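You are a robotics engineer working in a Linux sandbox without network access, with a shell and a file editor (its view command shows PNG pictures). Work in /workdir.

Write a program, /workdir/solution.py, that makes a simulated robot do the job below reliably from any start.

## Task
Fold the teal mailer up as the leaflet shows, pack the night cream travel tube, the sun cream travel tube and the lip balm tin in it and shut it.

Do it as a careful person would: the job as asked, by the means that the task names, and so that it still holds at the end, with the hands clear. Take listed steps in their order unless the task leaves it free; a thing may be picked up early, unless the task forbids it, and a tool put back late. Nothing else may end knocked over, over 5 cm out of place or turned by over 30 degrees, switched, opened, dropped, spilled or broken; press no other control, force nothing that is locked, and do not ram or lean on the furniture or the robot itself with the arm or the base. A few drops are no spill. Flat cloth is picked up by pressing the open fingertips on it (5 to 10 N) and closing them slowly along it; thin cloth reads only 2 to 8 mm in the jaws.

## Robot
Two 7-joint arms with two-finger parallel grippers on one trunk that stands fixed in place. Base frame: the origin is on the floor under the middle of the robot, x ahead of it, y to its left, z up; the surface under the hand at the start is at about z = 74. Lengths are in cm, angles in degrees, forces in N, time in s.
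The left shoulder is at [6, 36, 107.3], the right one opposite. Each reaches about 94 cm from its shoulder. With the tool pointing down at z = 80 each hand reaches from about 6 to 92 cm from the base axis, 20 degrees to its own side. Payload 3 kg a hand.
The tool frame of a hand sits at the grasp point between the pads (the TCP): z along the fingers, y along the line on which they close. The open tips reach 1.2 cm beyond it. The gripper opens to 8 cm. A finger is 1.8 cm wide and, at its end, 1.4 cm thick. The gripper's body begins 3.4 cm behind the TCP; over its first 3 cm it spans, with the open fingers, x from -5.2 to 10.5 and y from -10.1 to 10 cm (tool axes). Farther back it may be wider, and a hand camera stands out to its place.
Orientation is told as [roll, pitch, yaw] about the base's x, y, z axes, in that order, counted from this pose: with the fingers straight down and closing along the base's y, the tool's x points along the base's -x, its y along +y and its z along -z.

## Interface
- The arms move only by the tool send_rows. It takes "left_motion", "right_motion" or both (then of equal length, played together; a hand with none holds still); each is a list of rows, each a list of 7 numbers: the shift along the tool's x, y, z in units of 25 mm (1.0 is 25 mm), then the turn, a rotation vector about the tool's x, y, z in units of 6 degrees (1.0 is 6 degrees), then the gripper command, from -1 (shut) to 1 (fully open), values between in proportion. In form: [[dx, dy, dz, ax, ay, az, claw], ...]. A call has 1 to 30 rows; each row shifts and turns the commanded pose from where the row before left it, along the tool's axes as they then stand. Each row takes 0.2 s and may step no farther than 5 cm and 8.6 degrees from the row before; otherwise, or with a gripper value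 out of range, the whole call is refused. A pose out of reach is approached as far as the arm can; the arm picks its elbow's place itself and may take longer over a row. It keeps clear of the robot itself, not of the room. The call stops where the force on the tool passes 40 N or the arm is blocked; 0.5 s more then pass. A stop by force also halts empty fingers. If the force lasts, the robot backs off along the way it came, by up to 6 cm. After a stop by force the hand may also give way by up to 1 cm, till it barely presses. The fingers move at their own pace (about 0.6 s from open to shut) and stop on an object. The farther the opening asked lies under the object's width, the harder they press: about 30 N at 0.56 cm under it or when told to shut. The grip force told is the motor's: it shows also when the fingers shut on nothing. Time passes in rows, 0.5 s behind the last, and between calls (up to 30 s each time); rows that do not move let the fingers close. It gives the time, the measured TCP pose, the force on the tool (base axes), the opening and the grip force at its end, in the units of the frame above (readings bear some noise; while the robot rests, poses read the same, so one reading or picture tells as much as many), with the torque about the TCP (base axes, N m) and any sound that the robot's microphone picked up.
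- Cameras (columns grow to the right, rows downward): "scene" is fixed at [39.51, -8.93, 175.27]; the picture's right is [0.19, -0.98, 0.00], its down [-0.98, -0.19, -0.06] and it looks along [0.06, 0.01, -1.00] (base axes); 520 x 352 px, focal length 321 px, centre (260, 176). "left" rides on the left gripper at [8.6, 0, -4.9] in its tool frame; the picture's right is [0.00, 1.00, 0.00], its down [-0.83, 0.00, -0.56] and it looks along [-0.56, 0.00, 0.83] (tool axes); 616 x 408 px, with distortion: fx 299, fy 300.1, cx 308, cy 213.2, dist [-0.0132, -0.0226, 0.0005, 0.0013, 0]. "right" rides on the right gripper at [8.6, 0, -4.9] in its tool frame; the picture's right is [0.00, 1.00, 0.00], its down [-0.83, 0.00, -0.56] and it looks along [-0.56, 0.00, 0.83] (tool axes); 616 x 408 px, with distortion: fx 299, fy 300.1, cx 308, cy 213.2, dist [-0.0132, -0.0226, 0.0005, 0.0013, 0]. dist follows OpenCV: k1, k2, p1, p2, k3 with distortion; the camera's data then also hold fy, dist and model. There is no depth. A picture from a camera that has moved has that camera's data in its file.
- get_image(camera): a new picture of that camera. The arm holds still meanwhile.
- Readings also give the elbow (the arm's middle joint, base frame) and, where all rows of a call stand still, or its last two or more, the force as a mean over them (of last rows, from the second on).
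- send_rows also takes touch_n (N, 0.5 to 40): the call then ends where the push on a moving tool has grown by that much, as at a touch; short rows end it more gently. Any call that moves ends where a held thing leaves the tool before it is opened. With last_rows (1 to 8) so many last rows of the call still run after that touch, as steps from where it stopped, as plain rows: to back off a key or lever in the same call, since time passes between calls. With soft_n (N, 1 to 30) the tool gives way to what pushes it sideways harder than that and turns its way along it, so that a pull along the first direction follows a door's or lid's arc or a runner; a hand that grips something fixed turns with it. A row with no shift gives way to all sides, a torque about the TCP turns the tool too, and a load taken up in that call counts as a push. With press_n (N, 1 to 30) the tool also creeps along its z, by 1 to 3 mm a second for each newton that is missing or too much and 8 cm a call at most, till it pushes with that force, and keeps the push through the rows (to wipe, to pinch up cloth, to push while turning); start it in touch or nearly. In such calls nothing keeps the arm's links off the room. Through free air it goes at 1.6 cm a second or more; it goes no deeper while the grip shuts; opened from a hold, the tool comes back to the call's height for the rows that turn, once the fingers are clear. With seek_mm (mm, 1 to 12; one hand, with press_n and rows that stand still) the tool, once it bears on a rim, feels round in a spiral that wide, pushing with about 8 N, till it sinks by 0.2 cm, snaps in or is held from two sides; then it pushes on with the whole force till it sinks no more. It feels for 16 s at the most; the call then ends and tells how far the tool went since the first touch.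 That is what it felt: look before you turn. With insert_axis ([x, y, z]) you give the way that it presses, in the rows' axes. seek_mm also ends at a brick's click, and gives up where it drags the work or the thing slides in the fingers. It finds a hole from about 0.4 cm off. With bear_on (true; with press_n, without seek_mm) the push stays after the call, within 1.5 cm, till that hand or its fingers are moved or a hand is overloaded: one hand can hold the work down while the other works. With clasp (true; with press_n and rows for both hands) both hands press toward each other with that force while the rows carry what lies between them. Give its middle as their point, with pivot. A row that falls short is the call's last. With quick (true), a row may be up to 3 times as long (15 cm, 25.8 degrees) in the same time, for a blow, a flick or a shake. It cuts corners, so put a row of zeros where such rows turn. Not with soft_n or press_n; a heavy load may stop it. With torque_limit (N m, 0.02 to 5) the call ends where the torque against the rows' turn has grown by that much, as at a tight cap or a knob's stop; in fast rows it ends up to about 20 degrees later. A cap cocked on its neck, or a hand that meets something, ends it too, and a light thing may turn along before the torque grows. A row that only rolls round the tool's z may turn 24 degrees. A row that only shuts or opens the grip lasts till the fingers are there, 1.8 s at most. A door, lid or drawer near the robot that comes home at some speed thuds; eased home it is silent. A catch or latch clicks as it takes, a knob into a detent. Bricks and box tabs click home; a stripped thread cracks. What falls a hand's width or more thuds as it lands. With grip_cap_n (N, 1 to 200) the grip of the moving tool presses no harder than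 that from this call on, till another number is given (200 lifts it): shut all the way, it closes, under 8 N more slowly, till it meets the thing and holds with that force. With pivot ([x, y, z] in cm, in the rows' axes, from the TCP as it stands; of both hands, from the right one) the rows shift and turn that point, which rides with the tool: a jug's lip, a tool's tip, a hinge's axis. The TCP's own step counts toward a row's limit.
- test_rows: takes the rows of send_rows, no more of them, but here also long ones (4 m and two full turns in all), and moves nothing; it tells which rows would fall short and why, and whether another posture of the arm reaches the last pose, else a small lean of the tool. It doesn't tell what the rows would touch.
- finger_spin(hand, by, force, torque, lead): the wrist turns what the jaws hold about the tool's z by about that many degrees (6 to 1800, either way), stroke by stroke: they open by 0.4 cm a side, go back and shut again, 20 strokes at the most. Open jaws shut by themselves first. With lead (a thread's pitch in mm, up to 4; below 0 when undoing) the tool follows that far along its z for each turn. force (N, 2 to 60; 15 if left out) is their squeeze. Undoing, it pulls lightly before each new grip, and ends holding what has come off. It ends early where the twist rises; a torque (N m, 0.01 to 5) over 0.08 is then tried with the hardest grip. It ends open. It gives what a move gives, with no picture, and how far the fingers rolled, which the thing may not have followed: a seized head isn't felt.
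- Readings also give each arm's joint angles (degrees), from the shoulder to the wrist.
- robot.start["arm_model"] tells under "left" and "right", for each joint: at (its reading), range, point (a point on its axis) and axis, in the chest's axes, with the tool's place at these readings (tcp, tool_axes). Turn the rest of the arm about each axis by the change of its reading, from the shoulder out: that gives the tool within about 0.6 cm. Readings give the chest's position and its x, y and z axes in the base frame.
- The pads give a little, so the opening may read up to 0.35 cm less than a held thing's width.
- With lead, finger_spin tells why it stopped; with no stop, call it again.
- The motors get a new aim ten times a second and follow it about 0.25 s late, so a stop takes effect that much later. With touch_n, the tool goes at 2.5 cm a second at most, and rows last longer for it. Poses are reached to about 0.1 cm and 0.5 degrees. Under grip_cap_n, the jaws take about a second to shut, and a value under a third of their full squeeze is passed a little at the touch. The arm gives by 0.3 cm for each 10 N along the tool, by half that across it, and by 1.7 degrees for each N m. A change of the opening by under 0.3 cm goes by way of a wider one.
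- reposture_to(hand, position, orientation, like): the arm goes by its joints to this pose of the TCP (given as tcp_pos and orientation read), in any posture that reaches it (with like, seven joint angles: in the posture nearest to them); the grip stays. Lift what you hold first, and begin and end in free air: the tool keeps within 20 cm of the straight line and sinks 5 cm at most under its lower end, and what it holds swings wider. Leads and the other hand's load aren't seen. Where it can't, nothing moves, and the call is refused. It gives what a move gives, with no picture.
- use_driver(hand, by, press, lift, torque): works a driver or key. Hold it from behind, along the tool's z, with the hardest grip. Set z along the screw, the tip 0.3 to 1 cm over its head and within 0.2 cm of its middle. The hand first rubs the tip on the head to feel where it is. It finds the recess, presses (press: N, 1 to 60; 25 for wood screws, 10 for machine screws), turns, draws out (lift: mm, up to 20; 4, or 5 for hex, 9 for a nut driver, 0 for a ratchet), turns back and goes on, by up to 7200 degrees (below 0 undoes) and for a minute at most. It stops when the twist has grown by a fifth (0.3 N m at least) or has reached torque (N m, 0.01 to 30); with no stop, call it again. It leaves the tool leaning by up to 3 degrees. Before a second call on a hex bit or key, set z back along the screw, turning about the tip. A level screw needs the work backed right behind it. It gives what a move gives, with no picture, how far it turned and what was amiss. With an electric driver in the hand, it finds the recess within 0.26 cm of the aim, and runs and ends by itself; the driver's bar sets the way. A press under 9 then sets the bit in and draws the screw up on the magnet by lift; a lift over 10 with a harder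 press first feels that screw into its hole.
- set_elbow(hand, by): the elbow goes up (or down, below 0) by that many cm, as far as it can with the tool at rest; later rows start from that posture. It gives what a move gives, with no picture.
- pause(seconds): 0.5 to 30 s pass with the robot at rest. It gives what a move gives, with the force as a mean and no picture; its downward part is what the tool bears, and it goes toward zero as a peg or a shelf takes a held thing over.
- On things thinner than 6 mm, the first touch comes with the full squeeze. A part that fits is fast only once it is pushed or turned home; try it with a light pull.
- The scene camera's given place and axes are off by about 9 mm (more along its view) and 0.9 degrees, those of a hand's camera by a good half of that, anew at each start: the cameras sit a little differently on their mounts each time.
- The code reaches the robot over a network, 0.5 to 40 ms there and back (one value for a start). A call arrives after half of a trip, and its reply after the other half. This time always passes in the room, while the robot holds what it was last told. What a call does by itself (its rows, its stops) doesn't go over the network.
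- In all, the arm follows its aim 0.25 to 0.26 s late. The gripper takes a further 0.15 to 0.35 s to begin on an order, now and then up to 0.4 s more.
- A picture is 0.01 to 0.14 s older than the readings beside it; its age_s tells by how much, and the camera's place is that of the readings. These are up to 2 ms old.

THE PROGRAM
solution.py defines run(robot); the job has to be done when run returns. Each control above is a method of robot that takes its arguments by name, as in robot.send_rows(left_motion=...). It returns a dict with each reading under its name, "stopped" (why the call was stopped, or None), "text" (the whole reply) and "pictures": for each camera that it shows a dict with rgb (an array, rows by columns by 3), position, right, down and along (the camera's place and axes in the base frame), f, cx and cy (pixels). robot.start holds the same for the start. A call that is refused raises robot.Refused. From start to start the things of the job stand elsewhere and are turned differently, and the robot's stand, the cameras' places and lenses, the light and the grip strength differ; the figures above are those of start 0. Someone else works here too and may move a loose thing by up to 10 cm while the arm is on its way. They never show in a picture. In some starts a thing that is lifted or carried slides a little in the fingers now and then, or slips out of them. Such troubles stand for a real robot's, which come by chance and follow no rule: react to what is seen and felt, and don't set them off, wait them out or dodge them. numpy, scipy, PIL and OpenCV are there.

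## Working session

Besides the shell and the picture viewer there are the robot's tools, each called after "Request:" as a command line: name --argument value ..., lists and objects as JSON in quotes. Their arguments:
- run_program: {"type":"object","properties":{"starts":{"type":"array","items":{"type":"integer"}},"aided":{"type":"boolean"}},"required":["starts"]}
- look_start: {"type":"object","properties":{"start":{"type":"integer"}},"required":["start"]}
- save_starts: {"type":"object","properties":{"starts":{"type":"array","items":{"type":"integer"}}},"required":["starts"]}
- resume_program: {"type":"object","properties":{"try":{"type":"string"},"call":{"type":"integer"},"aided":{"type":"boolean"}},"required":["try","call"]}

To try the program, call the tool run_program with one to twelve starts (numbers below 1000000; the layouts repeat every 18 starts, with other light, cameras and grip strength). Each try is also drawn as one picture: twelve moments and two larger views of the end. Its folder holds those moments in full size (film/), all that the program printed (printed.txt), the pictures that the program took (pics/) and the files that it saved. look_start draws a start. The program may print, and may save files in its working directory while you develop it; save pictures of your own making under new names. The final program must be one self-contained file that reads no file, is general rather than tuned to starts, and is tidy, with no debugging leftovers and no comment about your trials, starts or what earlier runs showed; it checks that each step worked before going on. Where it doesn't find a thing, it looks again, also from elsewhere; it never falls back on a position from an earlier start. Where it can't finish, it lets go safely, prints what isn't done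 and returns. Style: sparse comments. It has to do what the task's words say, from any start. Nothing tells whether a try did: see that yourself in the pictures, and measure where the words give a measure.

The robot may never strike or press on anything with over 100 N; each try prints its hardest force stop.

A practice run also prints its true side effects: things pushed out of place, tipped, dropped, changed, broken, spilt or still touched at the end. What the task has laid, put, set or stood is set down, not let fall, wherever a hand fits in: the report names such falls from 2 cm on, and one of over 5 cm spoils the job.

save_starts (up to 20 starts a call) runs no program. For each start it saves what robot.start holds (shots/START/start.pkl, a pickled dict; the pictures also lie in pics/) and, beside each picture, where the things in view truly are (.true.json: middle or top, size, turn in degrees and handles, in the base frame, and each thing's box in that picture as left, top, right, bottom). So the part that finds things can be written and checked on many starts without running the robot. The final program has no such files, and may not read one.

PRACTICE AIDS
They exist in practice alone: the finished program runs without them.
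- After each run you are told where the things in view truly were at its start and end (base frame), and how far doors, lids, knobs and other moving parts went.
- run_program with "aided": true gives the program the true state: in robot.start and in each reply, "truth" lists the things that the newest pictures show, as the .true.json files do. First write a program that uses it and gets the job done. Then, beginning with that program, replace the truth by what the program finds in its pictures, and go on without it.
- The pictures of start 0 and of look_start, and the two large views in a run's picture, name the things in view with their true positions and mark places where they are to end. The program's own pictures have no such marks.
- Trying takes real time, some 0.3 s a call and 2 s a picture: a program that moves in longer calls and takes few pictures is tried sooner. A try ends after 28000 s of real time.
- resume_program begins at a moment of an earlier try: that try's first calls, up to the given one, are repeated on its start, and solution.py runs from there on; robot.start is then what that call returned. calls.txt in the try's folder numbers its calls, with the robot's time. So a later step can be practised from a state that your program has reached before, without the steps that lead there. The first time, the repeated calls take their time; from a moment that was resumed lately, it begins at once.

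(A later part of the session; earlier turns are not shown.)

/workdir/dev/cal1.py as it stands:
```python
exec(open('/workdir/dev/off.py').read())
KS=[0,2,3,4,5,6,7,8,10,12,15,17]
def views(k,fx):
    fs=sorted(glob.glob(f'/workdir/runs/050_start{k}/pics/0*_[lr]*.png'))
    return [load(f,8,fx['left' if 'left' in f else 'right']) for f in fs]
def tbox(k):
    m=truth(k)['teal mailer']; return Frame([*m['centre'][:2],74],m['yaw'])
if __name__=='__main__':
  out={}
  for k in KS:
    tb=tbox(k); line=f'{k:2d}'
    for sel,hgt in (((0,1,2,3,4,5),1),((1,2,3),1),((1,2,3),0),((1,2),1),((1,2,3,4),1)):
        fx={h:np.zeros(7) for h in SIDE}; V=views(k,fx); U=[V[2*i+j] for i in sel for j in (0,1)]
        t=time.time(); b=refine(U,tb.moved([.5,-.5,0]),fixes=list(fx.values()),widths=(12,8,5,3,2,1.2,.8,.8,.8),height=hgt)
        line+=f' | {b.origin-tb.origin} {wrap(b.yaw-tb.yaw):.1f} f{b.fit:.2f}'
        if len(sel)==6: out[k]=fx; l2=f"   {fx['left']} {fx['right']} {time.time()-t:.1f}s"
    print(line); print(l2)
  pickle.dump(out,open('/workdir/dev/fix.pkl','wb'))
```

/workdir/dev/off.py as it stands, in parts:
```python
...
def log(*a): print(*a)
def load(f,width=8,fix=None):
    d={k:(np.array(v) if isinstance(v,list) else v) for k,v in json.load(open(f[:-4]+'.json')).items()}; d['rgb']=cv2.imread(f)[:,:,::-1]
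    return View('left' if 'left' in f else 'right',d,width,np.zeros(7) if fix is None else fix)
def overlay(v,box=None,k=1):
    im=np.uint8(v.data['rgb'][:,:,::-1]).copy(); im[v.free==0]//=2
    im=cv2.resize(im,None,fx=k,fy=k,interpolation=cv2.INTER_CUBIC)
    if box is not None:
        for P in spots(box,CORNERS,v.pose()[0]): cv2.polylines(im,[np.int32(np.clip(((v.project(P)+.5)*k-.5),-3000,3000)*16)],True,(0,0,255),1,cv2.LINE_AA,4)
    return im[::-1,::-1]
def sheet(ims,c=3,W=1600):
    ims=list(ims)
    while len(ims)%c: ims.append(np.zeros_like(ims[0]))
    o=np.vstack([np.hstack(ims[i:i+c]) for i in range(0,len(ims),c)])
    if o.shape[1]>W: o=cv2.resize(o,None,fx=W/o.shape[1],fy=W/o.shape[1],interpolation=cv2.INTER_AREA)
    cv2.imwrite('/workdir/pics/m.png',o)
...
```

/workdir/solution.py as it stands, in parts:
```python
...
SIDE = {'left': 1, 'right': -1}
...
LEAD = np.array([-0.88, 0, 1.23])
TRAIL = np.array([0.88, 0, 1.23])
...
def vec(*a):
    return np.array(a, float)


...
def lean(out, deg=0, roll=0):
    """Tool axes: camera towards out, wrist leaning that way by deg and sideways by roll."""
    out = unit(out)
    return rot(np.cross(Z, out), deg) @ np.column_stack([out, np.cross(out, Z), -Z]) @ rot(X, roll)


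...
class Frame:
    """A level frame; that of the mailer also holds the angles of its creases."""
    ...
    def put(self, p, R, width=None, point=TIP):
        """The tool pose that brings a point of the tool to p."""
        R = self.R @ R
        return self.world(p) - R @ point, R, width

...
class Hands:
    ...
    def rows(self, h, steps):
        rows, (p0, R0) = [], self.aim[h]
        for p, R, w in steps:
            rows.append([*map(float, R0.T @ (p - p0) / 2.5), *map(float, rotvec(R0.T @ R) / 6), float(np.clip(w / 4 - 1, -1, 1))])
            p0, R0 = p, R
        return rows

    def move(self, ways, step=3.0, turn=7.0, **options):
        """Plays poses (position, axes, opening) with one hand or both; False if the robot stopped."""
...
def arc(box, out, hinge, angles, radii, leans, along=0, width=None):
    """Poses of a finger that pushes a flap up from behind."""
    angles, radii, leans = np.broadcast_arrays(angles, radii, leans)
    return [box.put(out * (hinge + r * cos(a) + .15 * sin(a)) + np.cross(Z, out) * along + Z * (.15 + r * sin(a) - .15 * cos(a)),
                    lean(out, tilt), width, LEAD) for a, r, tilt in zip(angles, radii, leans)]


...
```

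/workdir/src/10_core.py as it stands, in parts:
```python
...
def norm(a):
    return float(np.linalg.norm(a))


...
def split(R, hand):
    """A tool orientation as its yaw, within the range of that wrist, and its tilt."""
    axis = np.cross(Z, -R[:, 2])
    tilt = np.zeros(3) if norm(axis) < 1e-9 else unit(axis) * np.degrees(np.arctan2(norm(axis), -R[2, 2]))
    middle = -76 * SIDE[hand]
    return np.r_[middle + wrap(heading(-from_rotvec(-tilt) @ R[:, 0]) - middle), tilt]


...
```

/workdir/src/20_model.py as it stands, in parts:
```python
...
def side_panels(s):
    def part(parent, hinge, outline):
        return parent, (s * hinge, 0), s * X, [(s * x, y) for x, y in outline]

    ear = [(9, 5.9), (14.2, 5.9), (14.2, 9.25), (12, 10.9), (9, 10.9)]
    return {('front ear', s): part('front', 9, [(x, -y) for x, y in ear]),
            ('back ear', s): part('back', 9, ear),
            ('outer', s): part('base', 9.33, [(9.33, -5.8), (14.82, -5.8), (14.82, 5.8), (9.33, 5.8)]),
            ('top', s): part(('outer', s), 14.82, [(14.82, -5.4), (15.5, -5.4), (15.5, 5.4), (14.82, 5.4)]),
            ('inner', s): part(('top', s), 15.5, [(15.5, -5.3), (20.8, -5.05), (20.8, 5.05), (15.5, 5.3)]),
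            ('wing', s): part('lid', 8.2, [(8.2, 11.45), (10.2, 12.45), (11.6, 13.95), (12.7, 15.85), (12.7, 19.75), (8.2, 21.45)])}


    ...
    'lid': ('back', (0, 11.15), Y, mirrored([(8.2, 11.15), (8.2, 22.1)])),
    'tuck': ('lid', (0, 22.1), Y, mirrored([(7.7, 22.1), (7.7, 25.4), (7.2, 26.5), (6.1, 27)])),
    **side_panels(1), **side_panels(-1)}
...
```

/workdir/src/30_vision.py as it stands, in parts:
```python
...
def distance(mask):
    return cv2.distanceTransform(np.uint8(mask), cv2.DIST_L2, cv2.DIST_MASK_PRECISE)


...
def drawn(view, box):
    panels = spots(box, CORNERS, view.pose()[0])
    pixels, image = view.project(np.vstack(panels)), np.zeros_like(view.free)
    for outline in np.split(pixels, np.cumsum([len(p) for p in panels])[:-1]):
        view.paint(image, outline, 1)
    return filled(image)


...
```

View /workdir/pics/m.png

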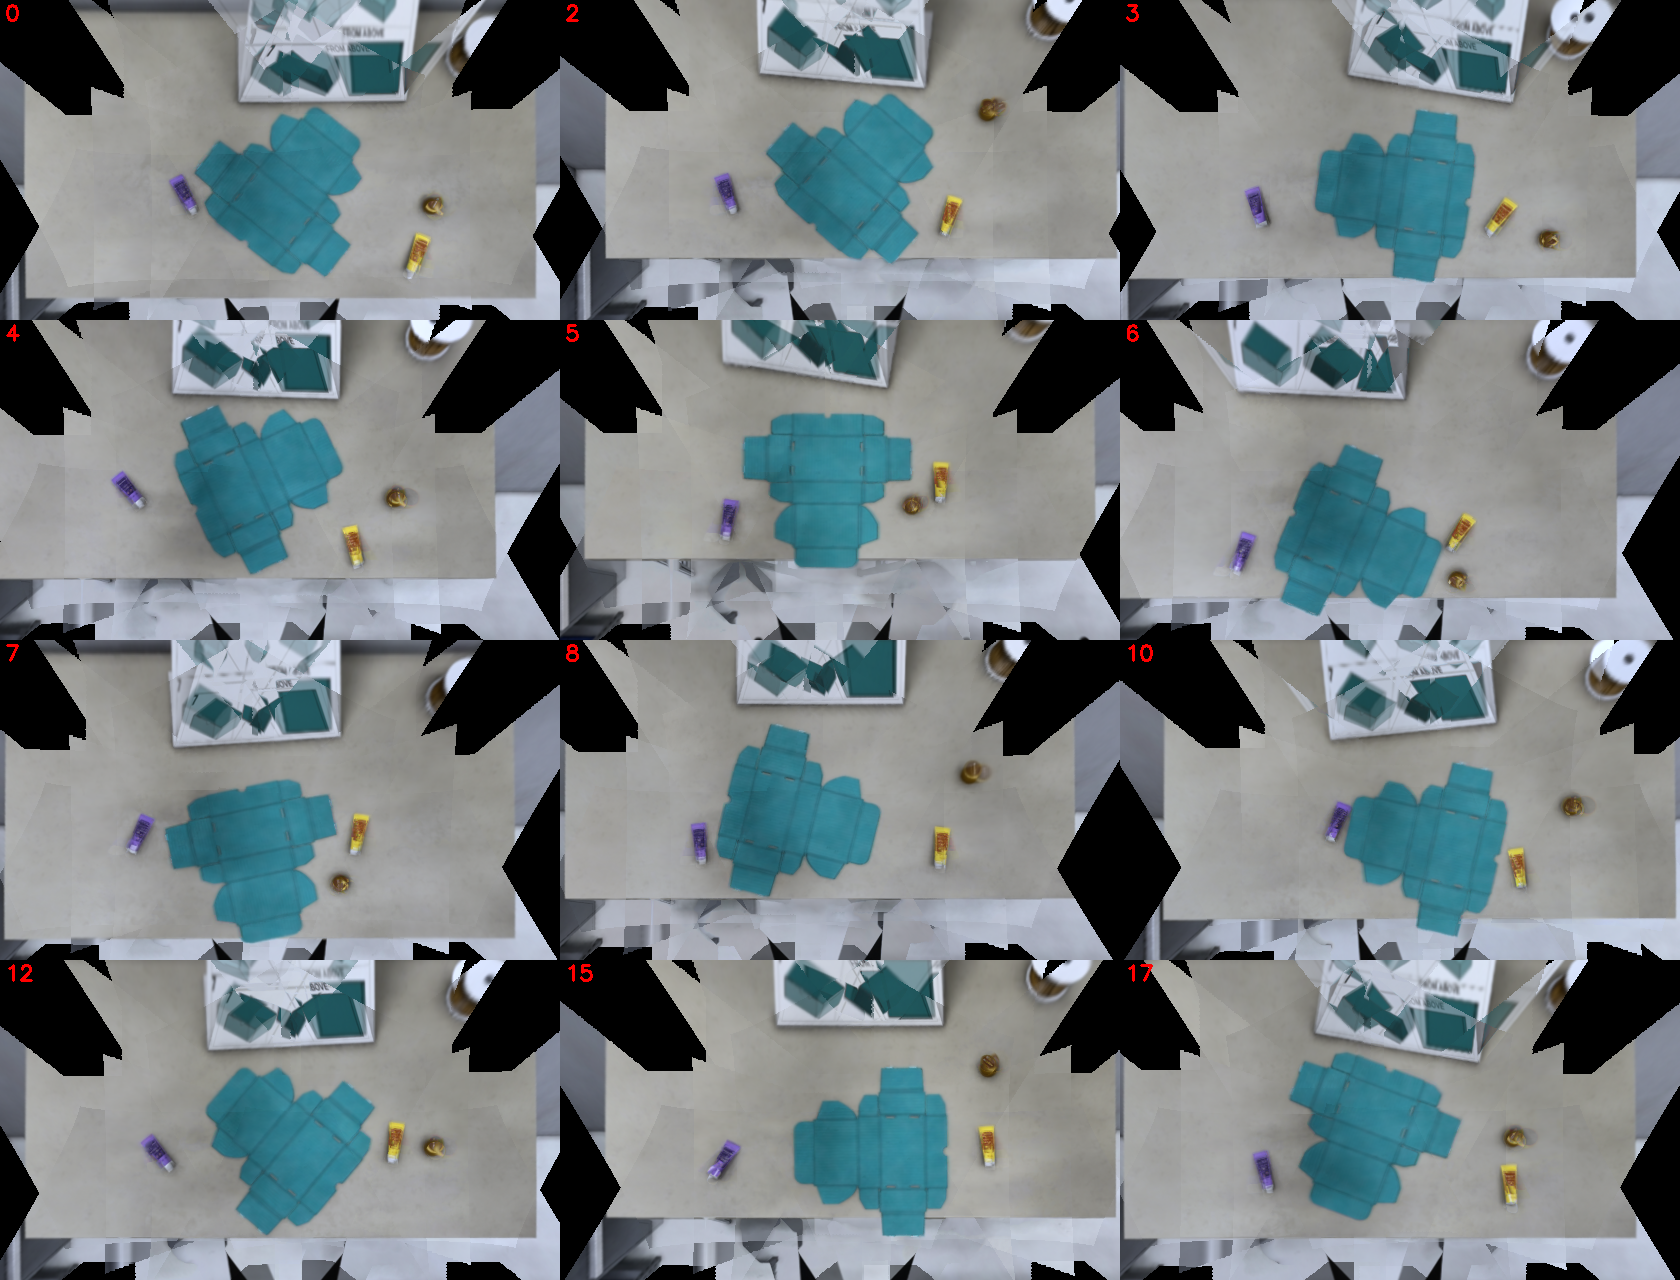

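```bash
cd /workdir; sed -n '/^def run/,$p' runs/034_start*/solution.py; cat runs/034_start*/log.txt | cut -c1-400 | head -60; ls runs | head -80
```

```text
def run(robot):
    H = Hands(robot); h='right'
    H.move({h: [(vec(50,40*s,104), lean([0,s,0],0), None)] for h,s in SIDE.items()})
    H.go(h,(vec(45,-15,85),lean([-1,-1,0]),3))
    F=Frame([0,0,74],0); first=True
    for hd in (180,-155,-135,-115,-90):
      for y in (5,-7,-20):
        out=''
        for ln in (15,25,35,45):
            lo,hi=16,48
            for k in range(4):
                x=(lo+hi)/2; R=lean(level(hd),ln)
                t=ok(H,h,[F.put((max(x,42),y,4),R,3),F.put((x,y,-1.5),R,3)])
                if first: log(t); first=False
                if 'short' in t or 'would' in t.replace("would touch",''): lo=x; last=t
                else: hi=x
            out+=f' lean{ln}:{hi:.0f}'
        log(hd,y,out, last[:200].replace('\n','|') if y==5 else '')
every row is in reach
180 5  lean15:18 lean25:28 lean35:30 lean45:30 right hand would fall short: row 4 (row 4: the arm would meet the robot's body; short by 2.1 cm and 0.0 degrees; no clear posture reaches the last pose from here; it does with the tool turned by [0.0,
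180 -7  lean15:18 lean25:28 lean35:30 lean45:30 
180 -20  lean15:20 lean25:28 lean35:30 lean45:40 
-155 5  lean15:20 lean25:28 lean35:30 lean45:30 right hand would fall short: row 4 (row 4: the arm would meet the robot's body; short by 1.3 cm and 0.0 degrees; no clear posture reaches the last pose from here; it does with the tool turned by [-13.
-155 -7  lean15:20 lean25:28 lean35:30 lean45:30 
-155 -20  lean15:20 lean25:28 lean35:32 lean45:48 
-135 5  lean15:20 lean25:26 lean35:28 lean45:28 right hand would fall short: row 4 (row 4: the arm would meet the robot's body; short by 0.9 cm and 0.0 degrees; no clear posture reaches the last pose from here; it does with the tool turned by [-21.
-135 -7  lean15:20 lean25:26 lean35:28 lean45:42 
-135 -20  lean15:22 lean25:26 lean35:30 lean45:30 
-115 5  lean15:20 lean25:24 lean35:24 lean45:28 right hand would fall short: row 4 (row 4: joint 2, 5 at its end (1 is at the shoulder); short by 1.3 cm and 1.0 degrees; no clear posture reaches the last pose from here; it does with the tool turned
-115 -7  lean15:20 lean25:22 lean35:24 lean45:28 
-115 -20  lean15:22 lean25:22 lean35:24 lean45:26 
-90 5  lean15:20 lean25:20 lean35:20 lean45:20 right hand would fall short: row 5 (row 5: the arm would meet the robot's body; short by 1.9 cm and 0.0 degrees; no clear posture reaches the last pose from here)
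-90 -7  lean15:20 lean25:20 lean35:20 lean45:20 
-90 -20  lean15:20 lean25:20 lean35:22 lean45:24 
002_start0
003_start1
004_start1
005_start1
006_start1
007_start12
008_start12
009_start12
010_start12
011_start12
012_start12
013_start12
014_start12
015_start15
016_start15
017_start15
018_start15
019_start15
020_start15
021_start15
022_start15
023_start15
024_start15
025_start1
026_start1
027_start1
028_start1
029_start1
030_start1
031_start1
032_start1
033_start1
034_start1
035_start1
036_start1
037_start1
038_start1
039_start1
040_start1
041_start1
042_start1
043_start1
044_start1
045_start1
046_start1
047_start1
048_start1
049_start1
050_start0
050_start10
050_start12
050_start15
050_start17
050_start2
050_start3
050_start4
050_start5
050_start6
050_start7
050_start8
```

```bash
cd /workdir && python3 - <<'EOF'
import re
s=open('src/20_model.py').read()
s=s.replace("ear = [(9, 5.9), (14.2, 5.9), (14.2, 9.25), (12, 10.9), (9, 10.9)]","ear = [(9, 5.9), (14.2, 5.9), (14.2, 9.2), (11.9, 10.8), (9, 10.9)]")
s=s.replace("[(8.2, 11.45), (10.2, 12.45), (11.6, 13.95), (12.7, 15.85), (12.7, 19.75), (8.2, 21.45)]","[(8.2, 11.2), (10.3, 12.3), (11.65, 13.9), (12.75, 15.9), (12.75, 19.8), (8.2, 21.5)]")
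s=s.replace("(7.2, 26.5), (6.1, 27)","(7.05, 26.35), (6.1, 27)")
open('src/20_model.py','w').write(s)
EOF
cat > /tmp/b.py <<'EOF'
exec(open('/workdir/dev/cal1.py').read().split("if __name__")[0])
F=pickle.load(open('dev/fix.pkl','rb'))
def bare(v,box):
    d=distance(1-drawn(v,box)); ring=(d>8)&(d<45)&(v.free>0)
    L=np.log(cv2.GaussianBlur(v.rgb,(0,0),1)+8); ref=np.median(L[ring],0); D=L-ref
    light=D.mean(2); tint=np.linalg.norm(D-light[...,None],axis=2)
    slope=np.linalg.norm([cv2.Sobel(L,-1,1,0),cv2.Sobel(L,-1,0,1)],axis=(0,3))/8
    return light,tint,slope
ims=[]
for k,i in ((0,3),(0,6),(5,2),(5,7),(10,4),(10,6)):
    V=views(k,F[k]); v=V[i]; l,t,s=bare(v,tbox(k))
    ims+=[overlay(v)]+[cv2.applyColorMap(np.uint8(np.clip(a,0,1)*255),cv2.COLORMAP_JET)[::-1,::-1] for a in (l/1.6+.5,t/.16,s/.08)]
sheet(ims,4,1600)
EOF
python3 /tmp/b.py 2>&1 | grep -v Warn
```

```text
(no output)
```

View /workdir/pics/m.png

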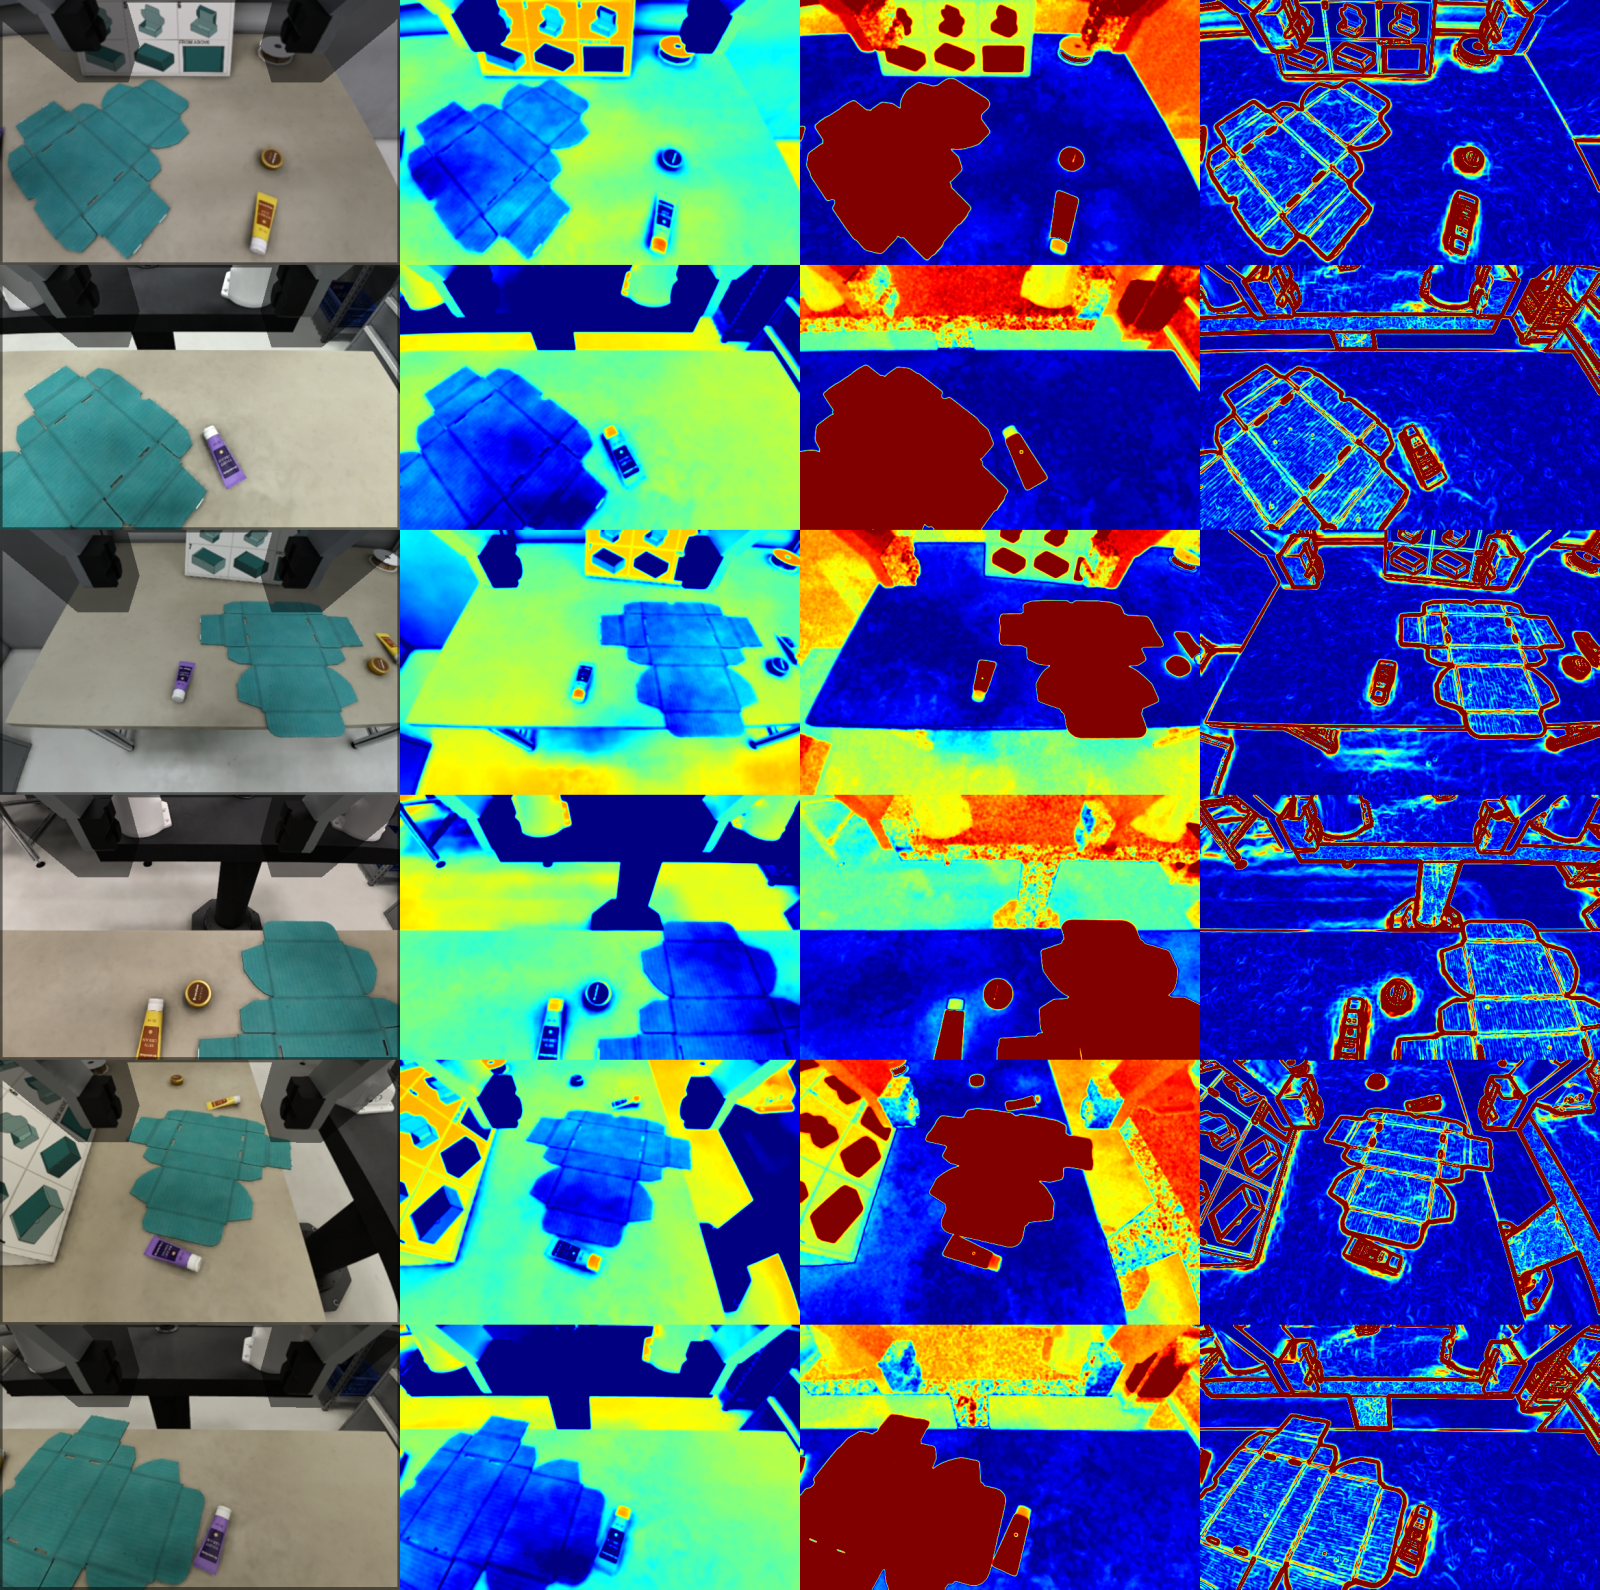

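```bash
cd /workdir && sed -n '/^def ok/,/^def run/p' runs/034_start1/solution.py; cut -c1-260 runs/033_start1/log.txt | head -14; cat > dev/t.py <<'EOF'
N0=0
def ok(H,h,poses):
    r=H.robot.test_rows(**{h+'_motion':H.rows(h,[(p,R,4) for p,R,_ in poses])})['text']
    import re
    return 'ok' if 'every row' in r else re.sub(r'no clear post.*|another post.*','',r.replace('\n','|')).replace("the arm would meet the robot's body",'BODY')[20:260]
def run(robot):
    H = Hands(robot); h='right'; e=30.5
    H.move({h: [(vec(50,30*s,104), lean([0,s,0],0), None)] for h,s in SIDE.items()})
    for y in (0,-6,6):
      for inside in (2.2,):
        for l0,prof in ((17,[17,20,40,42]),(20,[20,28,42,42])):
            box=Frame([e+inside+5.65,y,74],-90)
            way=[box.put((0,-5.65-r,z),lean(-Y,t),4,LEAD) for r,z,t in ((7,12,8),(7,4,12),(7,-3,12),(5.1,-3,l0),(4.6,-1.7,l0))]
            A=np.arange(0,144,10.); way+=arc(box,-Y,5.65,A,4.55,np.interp(A,[0,30,70,140],prof))
            log('front',y,inside,l0,ok(H,h,way))
    for y,yaw,d in ((6,140,17.5),(0,140,17.5),(12,140,17.5),(6,148,15.2),(12,148,15.2)):
        for prof in ([22,22,55,50,30],[22,18,40,40,30],[22,33,55,50,30]):
            box=Frame([e+d,y,74],yaw)
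            way=[box.put(p,lean(Y,t),0,LEAD) for p,t in (((4.5,28.3,20),0),((4.5,28.3,6),10),((4.5,28.3,-3),12),((4.5,26.3,-3),22))]
            A=np.arange(-4,145,8.); way+=arc(box,Y,5.65,A,np.interp(A,[0,25,85,125],[20.2,20,19.5,12]),np.interp(A,[0,40,85,105,140],prof),along=-4.5)
            log('back',y,yaw,prof,ok(H,h,way))
        log('  holder',ok(H,'left',[box.put((14.8,-1.5,z),lean(X,t),3.5,TRAIL) for z,t in ((20,10),(14.3,33),(7,33),(.3,33))]))
        log('  holder22',ok(H,'left',[box.put((14.8,-1.5,z),lean(X,t),3.5,TRAIL) for z,t in ((20,10),(14.3,15),(7,22),(.3,22))]))
EOF
dev/b
```

```text
def ok(H,h,poses):
    steps={h:[]}
    st_=H.plan({h:poses},12,40)[h]
    r=H.robot.test_rows(**{h+'_motion':H.rows(h,st_)}); return r['text']
def run(robot):
  (55) right hand out of reach, approached as far as the arm can: row 10 (row 10: the arm would meet the robot's body; short by 0.9 cm and 2.0 degrees)
[55] under l:[14.3 -1.6  0.8] f[ 2.2  1.1 14.4] w3.5 r:[ 1.1 29.7 10. ] f[ 0.6 -0.8 -0.3] w3.0 M[54.0, 2.0, 74.2],135.0,0 F=70
  (56) right hand out of reach, approached as far as the arm can: row 1 (row 1: the arm would meet the robot's body; short by 2.7 cm and 1.0 degrees)
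[56] arc l:[14.3 -1.6  0.8] f[ 2.2  0.2 13.9] w3.5 r:[ 1.1 29.7 10. ] f[ 0.7 -0.1  0.3] w3.0 M[54.0, 2.0, 74.2],135.0,0 F=70
  (57) right hand out of reach, approached as far as the arm can: row 1 (row 1: the arm would meet the robot's body; short by 2.4 cm and 5.0 degrees)
[57] arc l:[14.3 -1.6  0.8] f[ 2.5 -0.1 14.6] w3.5 r:[ 1.1 29.7 10. ] f[-0.6  0.6  1.2] w3.0 M[54.0, 2.0, 74.2],135.0,0 F=70
[58] arc l:[14.3 -1.6  0.8] f[ 1.6  0.5 13.1] w3.5 r:[ 3.5 17.7 14.1] f[ 0.1  0.1 -0.4] w3.0 M[54.0, 2.0, 74.2],135.0,0 F=70
[59] arc l:[14.3 -1.6  0.8] f[ 2.8  1.1 14.7] w3.5 r:[ 3.6 11.7 16.3] f[-0.1  1.1 -0.5] w3.0 M[54.0, 2.0, 74.2],135.0,0 F=70
[60] arc l:[14.3 -1.6  0.8] f[ 1.6  0.7 14.6] w3.5 r:[ 3.3  5.7 16.2] f[-0.6  0.1 -0.8] w3.0 M[54.0, 2.0, 74.2],135.0,0 F=70
[61] arc l:[14.3 -1.6  0.8] f[ 1.9  1.3 13.4] w3.5 r:[ 3.5  1.1 12.4] f[-0.5  0.5  0.7] w3.0 M[54.0, 2.0, 74.2],135.0,0 F=70
[62] arc l:[14.3 -1.6  0.8] f[ 1.4  0.3 14.3] w3.5 r:[ 3.6 -1.5  8.8] f[ 0.4 -0.1 -0.6] w3.0 M[54.0, 2.0, 74.2],135.0,0 F=70
[63] arc l:[14.3 -1.6  0.8] f[ 1.8  0.  13.3] w3.5 r:[ 3.4 -2.6  7.6] f[-0.1 -0.4 -0.5] w3.0 M[54.0, 2.0, 74.2],135.0,0 F=70
[67] look M[54.0, 2.0, 74.2],135.0,0 F=70
[70] pinched l:[ 19.7 -14.2  28.8] f[-0.3 -0.4 -0.1] w3.5 r:[ 0.  -5.7  2.8] f[ 0.2 -0.1  3.5] w0.2 M[54.0, 2.1, 74.1],135.0,0 F=90
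```

Request:
run_program --starts '[0]' --aided true

```text
start 0: the program ran to its end; ended at 4 s after 32 calls; force stops 0; side effects: none; picture: runs/051_start0/film.png
truly, at the start (base frame, cm): teal mailer middle [52.9, 2.0, 74.1], turned -128.0 degrees; night cream travel tube middle [56.4, 23.9, 74.8], turned -63.0 degrees; teal mailer inside top [53.2, 1.7, 74.3], turned -128.0 degrees; sun cream travel tube middle [41.7, -33.9, 74.8], turned -112.0 degrees; lip balm tin middle [53.5, -37.7, 74.9], turned 155.0 degrees; teal mailer right lid wing middle [59.7, -16.4, 74.1], turned to 0.0 degrees (shut 90.0, open 0.0); teal mailer tuck flap middle [72.1, -13.3, 74.1], turned to -0.0 degrees (shut 90.0, open 0.0); teal mailer right back ear middle [52.3, -12.2, 74.1], turned to 0.0 degrees (shut 90.0, open 0.0); teal mailer left wall top middle [62.3, 13.9, 74.1], turned to 0.0 degrees (shut 90.0, open 0.0); teal mailer left outer wall middle [60.4, 11.4, 74.1], turned to -0.0 degrees (shut 90.0, open 0.0); teal mailer left inner wall middle [64.2, 16.2, 74.1], turned to 0.0 degrees (shut 90.0, open 0.0); teal mailer left front ear middle [53.5, 16.1, 74.1], turned to -0.0 degrees (shut 90.0, open 0.0); teal mailer lid middle [65.9, -8.4, 74.1], turned to -0.0 degrees (shut 90.0, open 0.0); teal mailer left back ear middle [66.5, 5.8, 74.1], turned to 0.0 degrees (shut 90.0, open 0.0); teal mailer front wall middle [46.3, 7.2, 74.1], turned to 0.0 degrees (shut 90.0, open 0.0); teal mailer right inner wall middle [41.6, -12.3, 74.1], turned to 0.0 degrees (shut 90.0, open 0.0)
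truly, at the end (base frame, cm): teal mailer middle [52.9, 2.0, 74.1], turned -128.0 degrees; night cream travel tube middle [56.4, 23.9, 74.8], turned -63.0 degrees; teal mailer inside top [53.2, 1.7, 74.3], turned -128.0 degrees; sun cream travel tube middle [41.7, -33.9, 74.8], turned -112.0 degrees; lip balm tin middle [53.5, -37.7, 74.9], turned 155.0 degrees; teal mailer left front ear middle [53.5, 16.1, 74.1], turned to -0.0 degrees (shut 90.0, open 0.0); teal mailer right lid wing middle [59.7, -16.4, 74.1], turned to 0.0 degrees (shut 90.0, open 0.0); teal mailer right back ear middle [52.3, -12.2, 74.1], turned to 0.0 degrees (shut 90.0, open 0.0); teal mailer right inner wall middle [41.6, -12.3, 74.1], turned to 0.0 degrees (shut 90.0, open 0.0); teal mailer left inner wall middle [64.2, 16.2, 74.1], turned to 0.0 degrees (shut 90.0, open 0.0); teal mailer left wall top middle [62.3, 13.9, 74.1], turned to 0.0 degrees (shut 90.0, open 0.0); teal mailer right wall top middle [43.5, -9.9, 74.1], turned to 0.0 degrees (shut 90.0, open 0.0); teal mailer left outer wall middle [60.4, 11.4, 74.1], turned to -0.0 degrees (shut 90.0, open 0.0); teal mailer right outer wall middle [45.4, -7.5, 74.1], turned to -0.0 degrees (shut 90.0, open 0.0); teal mailer front wall middle [46.3, 7.2, 74.1], turned to 0.0 degrees (shut 90.0, open 0.0); teal mailer lid middle [65.9, -8.4, 74.1], turned to -0.0 degrees (shut 90.0, open 0.0)
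truly, parts that move: teal mailer right lid wing turns from 90 (shut) to 0 (open) degrees: 0 at the start, 0 to 0 on the way, 0 at the end; teal mailer tuck flap turns from 90 (shut) to 0 (open) degrees: -0 at the start, -0 to -0 on the way, -0 at the end; teal mailer right back ear turns from 90 (shut) to 0 (open) degrees: 0 at the start, 0 to 0 on the way, 0 at the end; teal mailer left wall top turns from 90 (shut) to 0 (open) degrees: 0 at the start, 0 to 0 on the way, 0 at the end; teal mailer left outer wall turns from 90 (shut) to 0 (open) degrees: -0 at the start, -0 to -0 on the way, -0 at the end; teal mailer left inner wall turns from 90 (shut) to 0 (open) degrees: 0 at the start, 0 to 0 on the way, 0 at the end; teal mailer left front ear turns from 90 (shut) to 0 (open) degrees: -0 at the start, -0 to -0 on the way, -0 at the end; teal mailer lid turns from 90 (shut) to 0 (open) degrees: -0 at the start, -0 to -0 on the way, -0 at the end
```

```bash
cd /workdir && dev/l 260
```

```text
/workdir/runs/051_start0/ last call: 32 3.8 s test_rows
front 0 2.2 17 l short: row 4 (row 4: BODY; short by 1.0 cm and 3.0 degrees; 
front 0 2.2 20 l short: row 4 (row 4: BODY; short by 1.3 cm and 6.0 degrees; 
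front -6 2.2 17 l short: row 4 (row 4: BODY; short by 1.0 cm and 3.0 degrees; 
front -6 2.2 20 l short: row 4 (row 4: BODY; short by 1.3 cm and 6.0 degrees; 
front 6 2.2 17 l short: row 4 (row 4: BODY; short by 1.0 cm and 3.0 degrees; 
front 6 2.2 20 l short: row 4 (row 4: BODY; short by 1.3 cm and 6.0 degrees; 
back 6 140 [22, 22, 55, 50, 30] ok
back 6 140 [22, 18, 40, 40, 30] ok
back 6 140 [22, 33, 55, 50, 30] ok
 holder ok
 holder22 ok
back 0 140 [22, 22, 55, 50, 30] l short: row 2, 3, 4, 5, 6, 7, 8, 9, 10, 11 (row 2: joint 2, 4 at its end (1 is at the shoulder); short by 11.1 cm and 8.0 degrees; 
back 0 140 [22, 18, 40, 40, 30] l short: row 2, 3, 4, 5, 6, 7, 8, 9, 10 (row 2: joint 2, 4 at its end (1 is at the shoulder); short by 11.1 cm and 8.0 degrees; 
back 0 140 [22, 33, 55, 50, 30] l short: row 2, 3, 4, 5, 6, 7, 8, 9, 10, 11, 12, 13 (row 2: joint 2, 4 at its end (1 is at the shoulder); short by 11.1 cm and 8.0 degrees; 
 holder ok
 holder22 ok
back 12 140 [22, 22, 55, 50, 30] ok
back 12 140 [22, 18, 40, 40, 30] ok
back 12 140 [22, 33, 55, 50, 30] ok
 holder ok
 holder22 ok
back 6 148 [22, 22, 55, 50, 30] ok
back 6 148 [22, 18, 40, 40, 30] ok
back 6 148 [22, 33, 55, 50, 30] ok
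 holder ok
 holder22 ok
back 12 148 [22, 22, 55, 50, 30] ok
back 12 148 [22, 18, 40, 40, 30] ok
back 12 148 [22, 33, 55, 50, 30] ok
 holder short: row 2, 3 (row 2: joint 4 at its end (1 is at the shoulder); short by 3.4 cm and 14.0 degrees; 
 holder22 ok
```

```bash
cd /workdir && for r in 048 049; do sed 's/np.float64//g; s/array//g; s/  */ /g; s/\[ /[/g' runs/${r}_start1/log.txt | sed -E 's, [lr]([fb]e|[oti])=[0-9]+,,g' | cut -c1-250; done
```

```text
[249] hold r:[0.7 -5.5 2.6] f[3.1 -3.3 9.8] w0.3 M[54.0, 0.2, 74.1],-91.0,0 F=89 B=84
[251] swept l:[-5.8 4.3 11.6] f[-1.9 1.2 -0.2] w3.4 r:[0.7 -5.4 2.6] f[1.2 -1.5 9.7] w0.3 M[54.0, 0.2, 74.2],-91.0,0 F=90 L=4 lw=132
[254] pinched l:[-5.7 5.6 11.5] f[-2.8 1.3 0.6] w0.6 r:[0.7 -5.5 2.6] f[2.6 -1.3 9.6] w0.3 M[54.0, 0.2, 74.2],-91.0,0 F=90 lw=172
[258] out M[54.0, 0.2, 74.1],-91.0,0 F=90 B=90 lw=96
[264] look M[53.9, 0.2, 74.1],-91.0,0 lw=96
[266] seen M[53.9, 0.2, 74.1],-91.0,0 lw=96
[270] hold l:[-0.6 -5.5 2.7] f[-2.2 -3.2 10.1] w0.3 M[54.1, 0.1, 74.1],-91.0,0 F=90 B=90
[272] swept l:[-0.6 -5.3 2.7] f[-2.7 -1.3 10.5] w0.3 r:[5.7 4.1 11.8] f[2. 0.7 0.5] w3.4 M[54.2, 0.2, 74.3],-90.0,1 F=91 rw=133
[275] pinched l:[-0.6 -5.3 2.7] f[-1. -0.2 9.8] w0.3 r:[5.7 5.7 11.8] f[0.5 0.2 0.8] w1.2 M[54.2, 0.2, 74.2],-91.0,0 F=90 rw=162
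[279] out M[54.2, 0.2, 74.2],-91.0,0 F=90 B=90
[285] look M[54.1, 0.2, 74.1],-91.0,0 lw=96 rw=95
[287] seen M[54.1, 0.2, 74.1],-91.0,0 lw=96 rw=95
[290] tuck r:[5.4 5.7 18.9] f[0.4 0.1 5.6] w0.2 M[54.1, 0.2, 74.2],-91.0,0 F=90 B=90 lw=96 rw=95
[291] tuck r:[5.5 4.7 18.7] f[-3.7 -2.3 10.4] w0.2 M[54.1, 0.1, 74.3],-91.0,1 F=90 B=90 T=25 lw=96 rw=95
[292] tuck r:[5.5 4. 18. ] f[-1.3 -1.7 11. ] w0.3 M[54.0, 0.1, 74.3],-90.0,2 F=90 B=90 T=52 lw=96 rw=95
[293] tuck r:[5.5 3.2 17.1] f[-1.2 -1.6 6.7] w0.2 M[54.2, 0.0, 74.2],-91.0,0 F=90 B=90 L=2 T=76 lw=96 rw=95
[294] tuck r:[5.5 1.9 17.4] f[-0.5 -1.2 10.3] w0.3 M[54.1, 0.0, 74.2],-91.0,0 F=90 B=90 L=9 T=57 lw=96 rw=95
[295] tuck r:[5.6 0. 17.1] f[-1.3 -1.5 10.3] w0.3 M[54.1, 0.0, 74.2],-91.0,0 F=90 B=90 L=19 T=44 lw=96 rw=95
[296] tuck r:[5.6 -1.8 16.1] f[-0.7 -5.5 11.9] w0.3 M[54.2, 0.0, 74.2],-91.0,0 F=90 B=90 L=29 T=38 lw=96 rw=95
[297] tuck r:[5.6 -3.3 14.7] f[0. 0. 3.4] w0.3 M[54.5, 0.0, 74.1],-91.0,0 F=90 B=90 L=40 T=32 lw=96 rw=95
 (298) right hand out of reach, approached as far as the arm can: row 3 (row 3: joint 5, 7 at its end (1 is at the shoulder); short by 1.0 cm and 3.0 degrees)
[298] tuck r:[5.6 -4.1 13.7] f[1. -0.5 3.5] w0.3 M[54.6, 0.0, 74.1],-90.0,0 F=90 B=91 L=46 T=28 lw=96 rw=95
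[300] carried M[54.6, 0.0, 74.1],-90.0,0 F=90 B=91 L=46 T=28 lw=96 rw=95
 (301) left hand out of reach, approached as far as the arm can: row 11 (row 11: the arm is stretched; short by 0.5 cm and 1.0 degrees)
[302] press l:[-1.4 3.4 7.5] f[-0.7 5.8 7.8] w8.0 r:[5.4 -4.9 13.6] f[0.8 -4.2 0.5] w0.3 M[54.6, 0.0, 74.1],-90.0,0 F=90 B=91 L=47 T=27 lw=96 rw=95
[306] off M[54.5, 0.0, 74.1],-90.0,0 F=90 L=50 T=28 lw=96 rw=95
[307] press l:[-1.4 2.9 6.9] f[0.2 0.2 2.9] w8.0 r:[13.6 -8.2 15.5] f[0.4 -0.3 -0.2] w4.0 M[54.3, 0.0, 74.1],-90.0,0 F=90 L=56 T=28 lw=96 rw=95
[309] near l:[-1.4 2.9 6.8] f[-0.3 -0.6 2.6] w8.0 r:[0.1 -8.1 13.4] f[-0.1 0.2 -0.4] w0.0 M[53.7, 0.1, 74.1],-88.0,0 F=90 L=52 T=28 lw=96 rw=94
[310] push l:[-1.4 2.9 6.8] f[0.9 1.4 0.6] w7.9 r:[0. -7.8 10.7] f[-0.1 -0.7 0.6] w0.0 M[54.2, 0.1, 74.1],-89.0,0 F=90 L=57 T=46 lw=96 rw=94
[311] push l:[-1.4 2.9 6.8] f[-0.5 2.1 0. ] w8.0 r:[0.1 -7.4 9.7] f[-0. -1.6 1.2] w0.0 M[54.8, 0.1, 74.1],-89.0,0 F=90 L=60 T=50 lw=96 rw=94
[312] push l:[-1.4 3. 6.8] f[-0.1 2.6 -0.6] w8.0 r:[-0. -6.9 8.9] f[-1. -1.5 2.1] w0.0 M[54.9, 0.2, 74.1],-88.0,0 F=90 L=61 T=66 lw=96 rw=94
[313] push l:[-1.4 3.1 6.8] f[-1. 3.6 0.6] w8.0 r:[-0. -6.1 8.4] f[1.6 -5.5 2.7] w0.0 M[55.0, 0.2, 74.1],-88.0,0 F=90 L=60 T=84 lw=96 rw=94
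[314] push l:[-1.4 3.1 6.8] f[-0.7 5. 0.2] w8.0 r:[-0.1 -5.4 8.2] f[-0.5 -4.3 1.8] w0.0 M[55.0, 0.2, 74.1],-88.0,0 F=90 L=58 T=98 lw=96 rw=94
[316] seen M[55.0, 0.2, 74.1],-88.0,0 F=90 B=91 L=58 T=98 lw=96 rw=94
[317] down l:[-1.4 2.9 6.7] f[0.7 5. 1.7] w8.0 r:[-0. -5.5 7.4] f[-0.3 -5.1 0. ] w0.0 M[55.0, 0.2, 74.1],-88.0,0 F=90 B=91 L=62 T=101 lw=96 rw=94
[318] down l:[-1.5 2.9 6.9] f[0.2 6.7 9.4] w8.0 r:[-0. -5.7 7.1] f[1.4 -4.3 4.8] w0.0 M[55.0, 0.3, 74.1],-87.0,0 F=90 B=91 L=63 T=100 lw=96 rw=94
[319] down l:[-1.5 2.9 7.1] f[-0.8 10.9 15.3] w8.0 r:[-0. -5.8 6.9] f[1.2 -3.9 6.6] w0.0 M[55.0, 0.3, 74.1],-87.0,0 F=89 B=91 L=63 T=100 lw=96 rw=94
[322] seen M[54.7, 0.2, 74.1],-87.0,0 F=84 B=91 L=71 T=54 lw=96
[323] shut l:[-1.3 2.2 5.7] f[0.2 -0.4 1.6] w8.0 r:[0.1 -10.6 9.5] f[0.1 0.1 -0.4] w0.0 M[54.6, 0.2, 74.1],-87.0,0 F=84 B=91 L=79 T=54 lw=96
[324] shut l:[-1.3 2.1 5.5] f[0.3 1.7 5.4] w8.0 r:[0.1 -10.6 9.5] f[-0.6 -0.2 -0.6] w0.0 M[54.5, 0.2, 74.1],-87.0,0 F=84 B=91 L=84 T=42 lw=96
[325] shut l:[-1.3 2.2 5.5] f[-0.3 2. 12.9] w8.0 r:[0.1 -10.6 9.5] f[-0.6 0.3 -0.5] w0.0 M[54.5, 0.2, 74.1],-87.0,0 F=84 B=91 L=86 T=26 lw=96
[328] look M[55.6, 0.2, 74.1],-89.0,0 F=84 B=91 L=47 T=42 lw=96
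[330] seen M[55.6, 0.2, 74.1],-89.0,0 F=84 B=91 L=47 T=42 lw=96
[15.6, 52.6, 12.9, 78.2, 17.5, 81.5, -66.5] [126.2, 81.5, -71.4, 129.6, 99.0, 37.0, -5.3]
[317] push l:[-1.3 2.7 6.8] f[-0.3 4.2 -0.1] w8.0 r:[0.1 -5.1 7.8] f[0.2 -5.4 2.9] w0.0 M[55.1, 0.2, 74.1],-88.0,0 F=90 B=91 L=60 T=113 lw=96 rw=94
[318] down l:[-1.1 2.4 6.7] f[-0.4 4.5 0. ] w8.0 r:[0. -5.3 7.1] f[0.9 -5.1 1.6] w0.0 M[54.9, 0.1, 74.1],-89.0,0 F=90 B=91 L=63 T=115 lw=96 rw=94
[319] down l:[-1. 2.2 6.5] f[-0.5 3.1 3.2] w8.0 r:[0. -5.6 6.6] f[-0.4 -4.3 -1.5] w0.0 M[54.9, 0.1, 74.1],-88.0,0 F=90 B=91 L=66 T=113 lw=96 rw=94
 (320) ARMS gap 1.8 body blk
[320] down l:[-1. 2.2 6.4] f[-0.5 4.4 4.5] w7.9 r:[0. -5.8 6. ] f[-0.2 -4. -2. ] w0.0 M[54.9, 0.0, 74.1],-88.0,0 F=90 B=91 L=70 T=109 lw=96 rw=94
[323] seen M[54.7, 0.0, 74.1],-88.0,0 F=90 B=91 L=72 T=102 lw=96 rw=94
[324] shut l:[-0.9 1.8 5.7] f[-0.7 0.3 1.3] w8.0 r:[0.1 -10.6 9. ] f[1.2 -0.7 0. ] w0.0 M[54.6, 0.0, 74.1],-88.0,0 F=90 B=91 L=80 T=98 lw=96 rw=94
[325] shut l:[-1. 1.6 5.4] f[0.8 0.5 1.5] w8.0 r:[0. -10.6 9. ] f[0.5 -0. 0.7] w0.0 M[54.5, 0.1, 74.1],-87.0,0 F=89 B=91 L=84 T=95 lw=96 rw=94
[326] shut l:[-0.9 1.6 5. ] f[-1.1 0.6 1.7] w8.0 r:[0. -10.6 9. ] f[-0.2 0. -0.6] w0.0 M[54.4, 0.1, 74.1],-87.0,0 F=89 B=91 L=91 T=89 lw=96 rw=94
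[328] seen M[54.4, 0.1, 74.1],-87.0,0 F=89 B=91 L=91 T=89 lw=96 rw=94
[330] look M[54.4, 0.1, 74.1],-87.0,0 F=89 B=91 L=91 T=89 lw=96 rw=94
[332] seen M[54.4, 0.1, 74.1],-87.0,0 F=89 B=91 L=91 T=89 lw=96 rw=94
```

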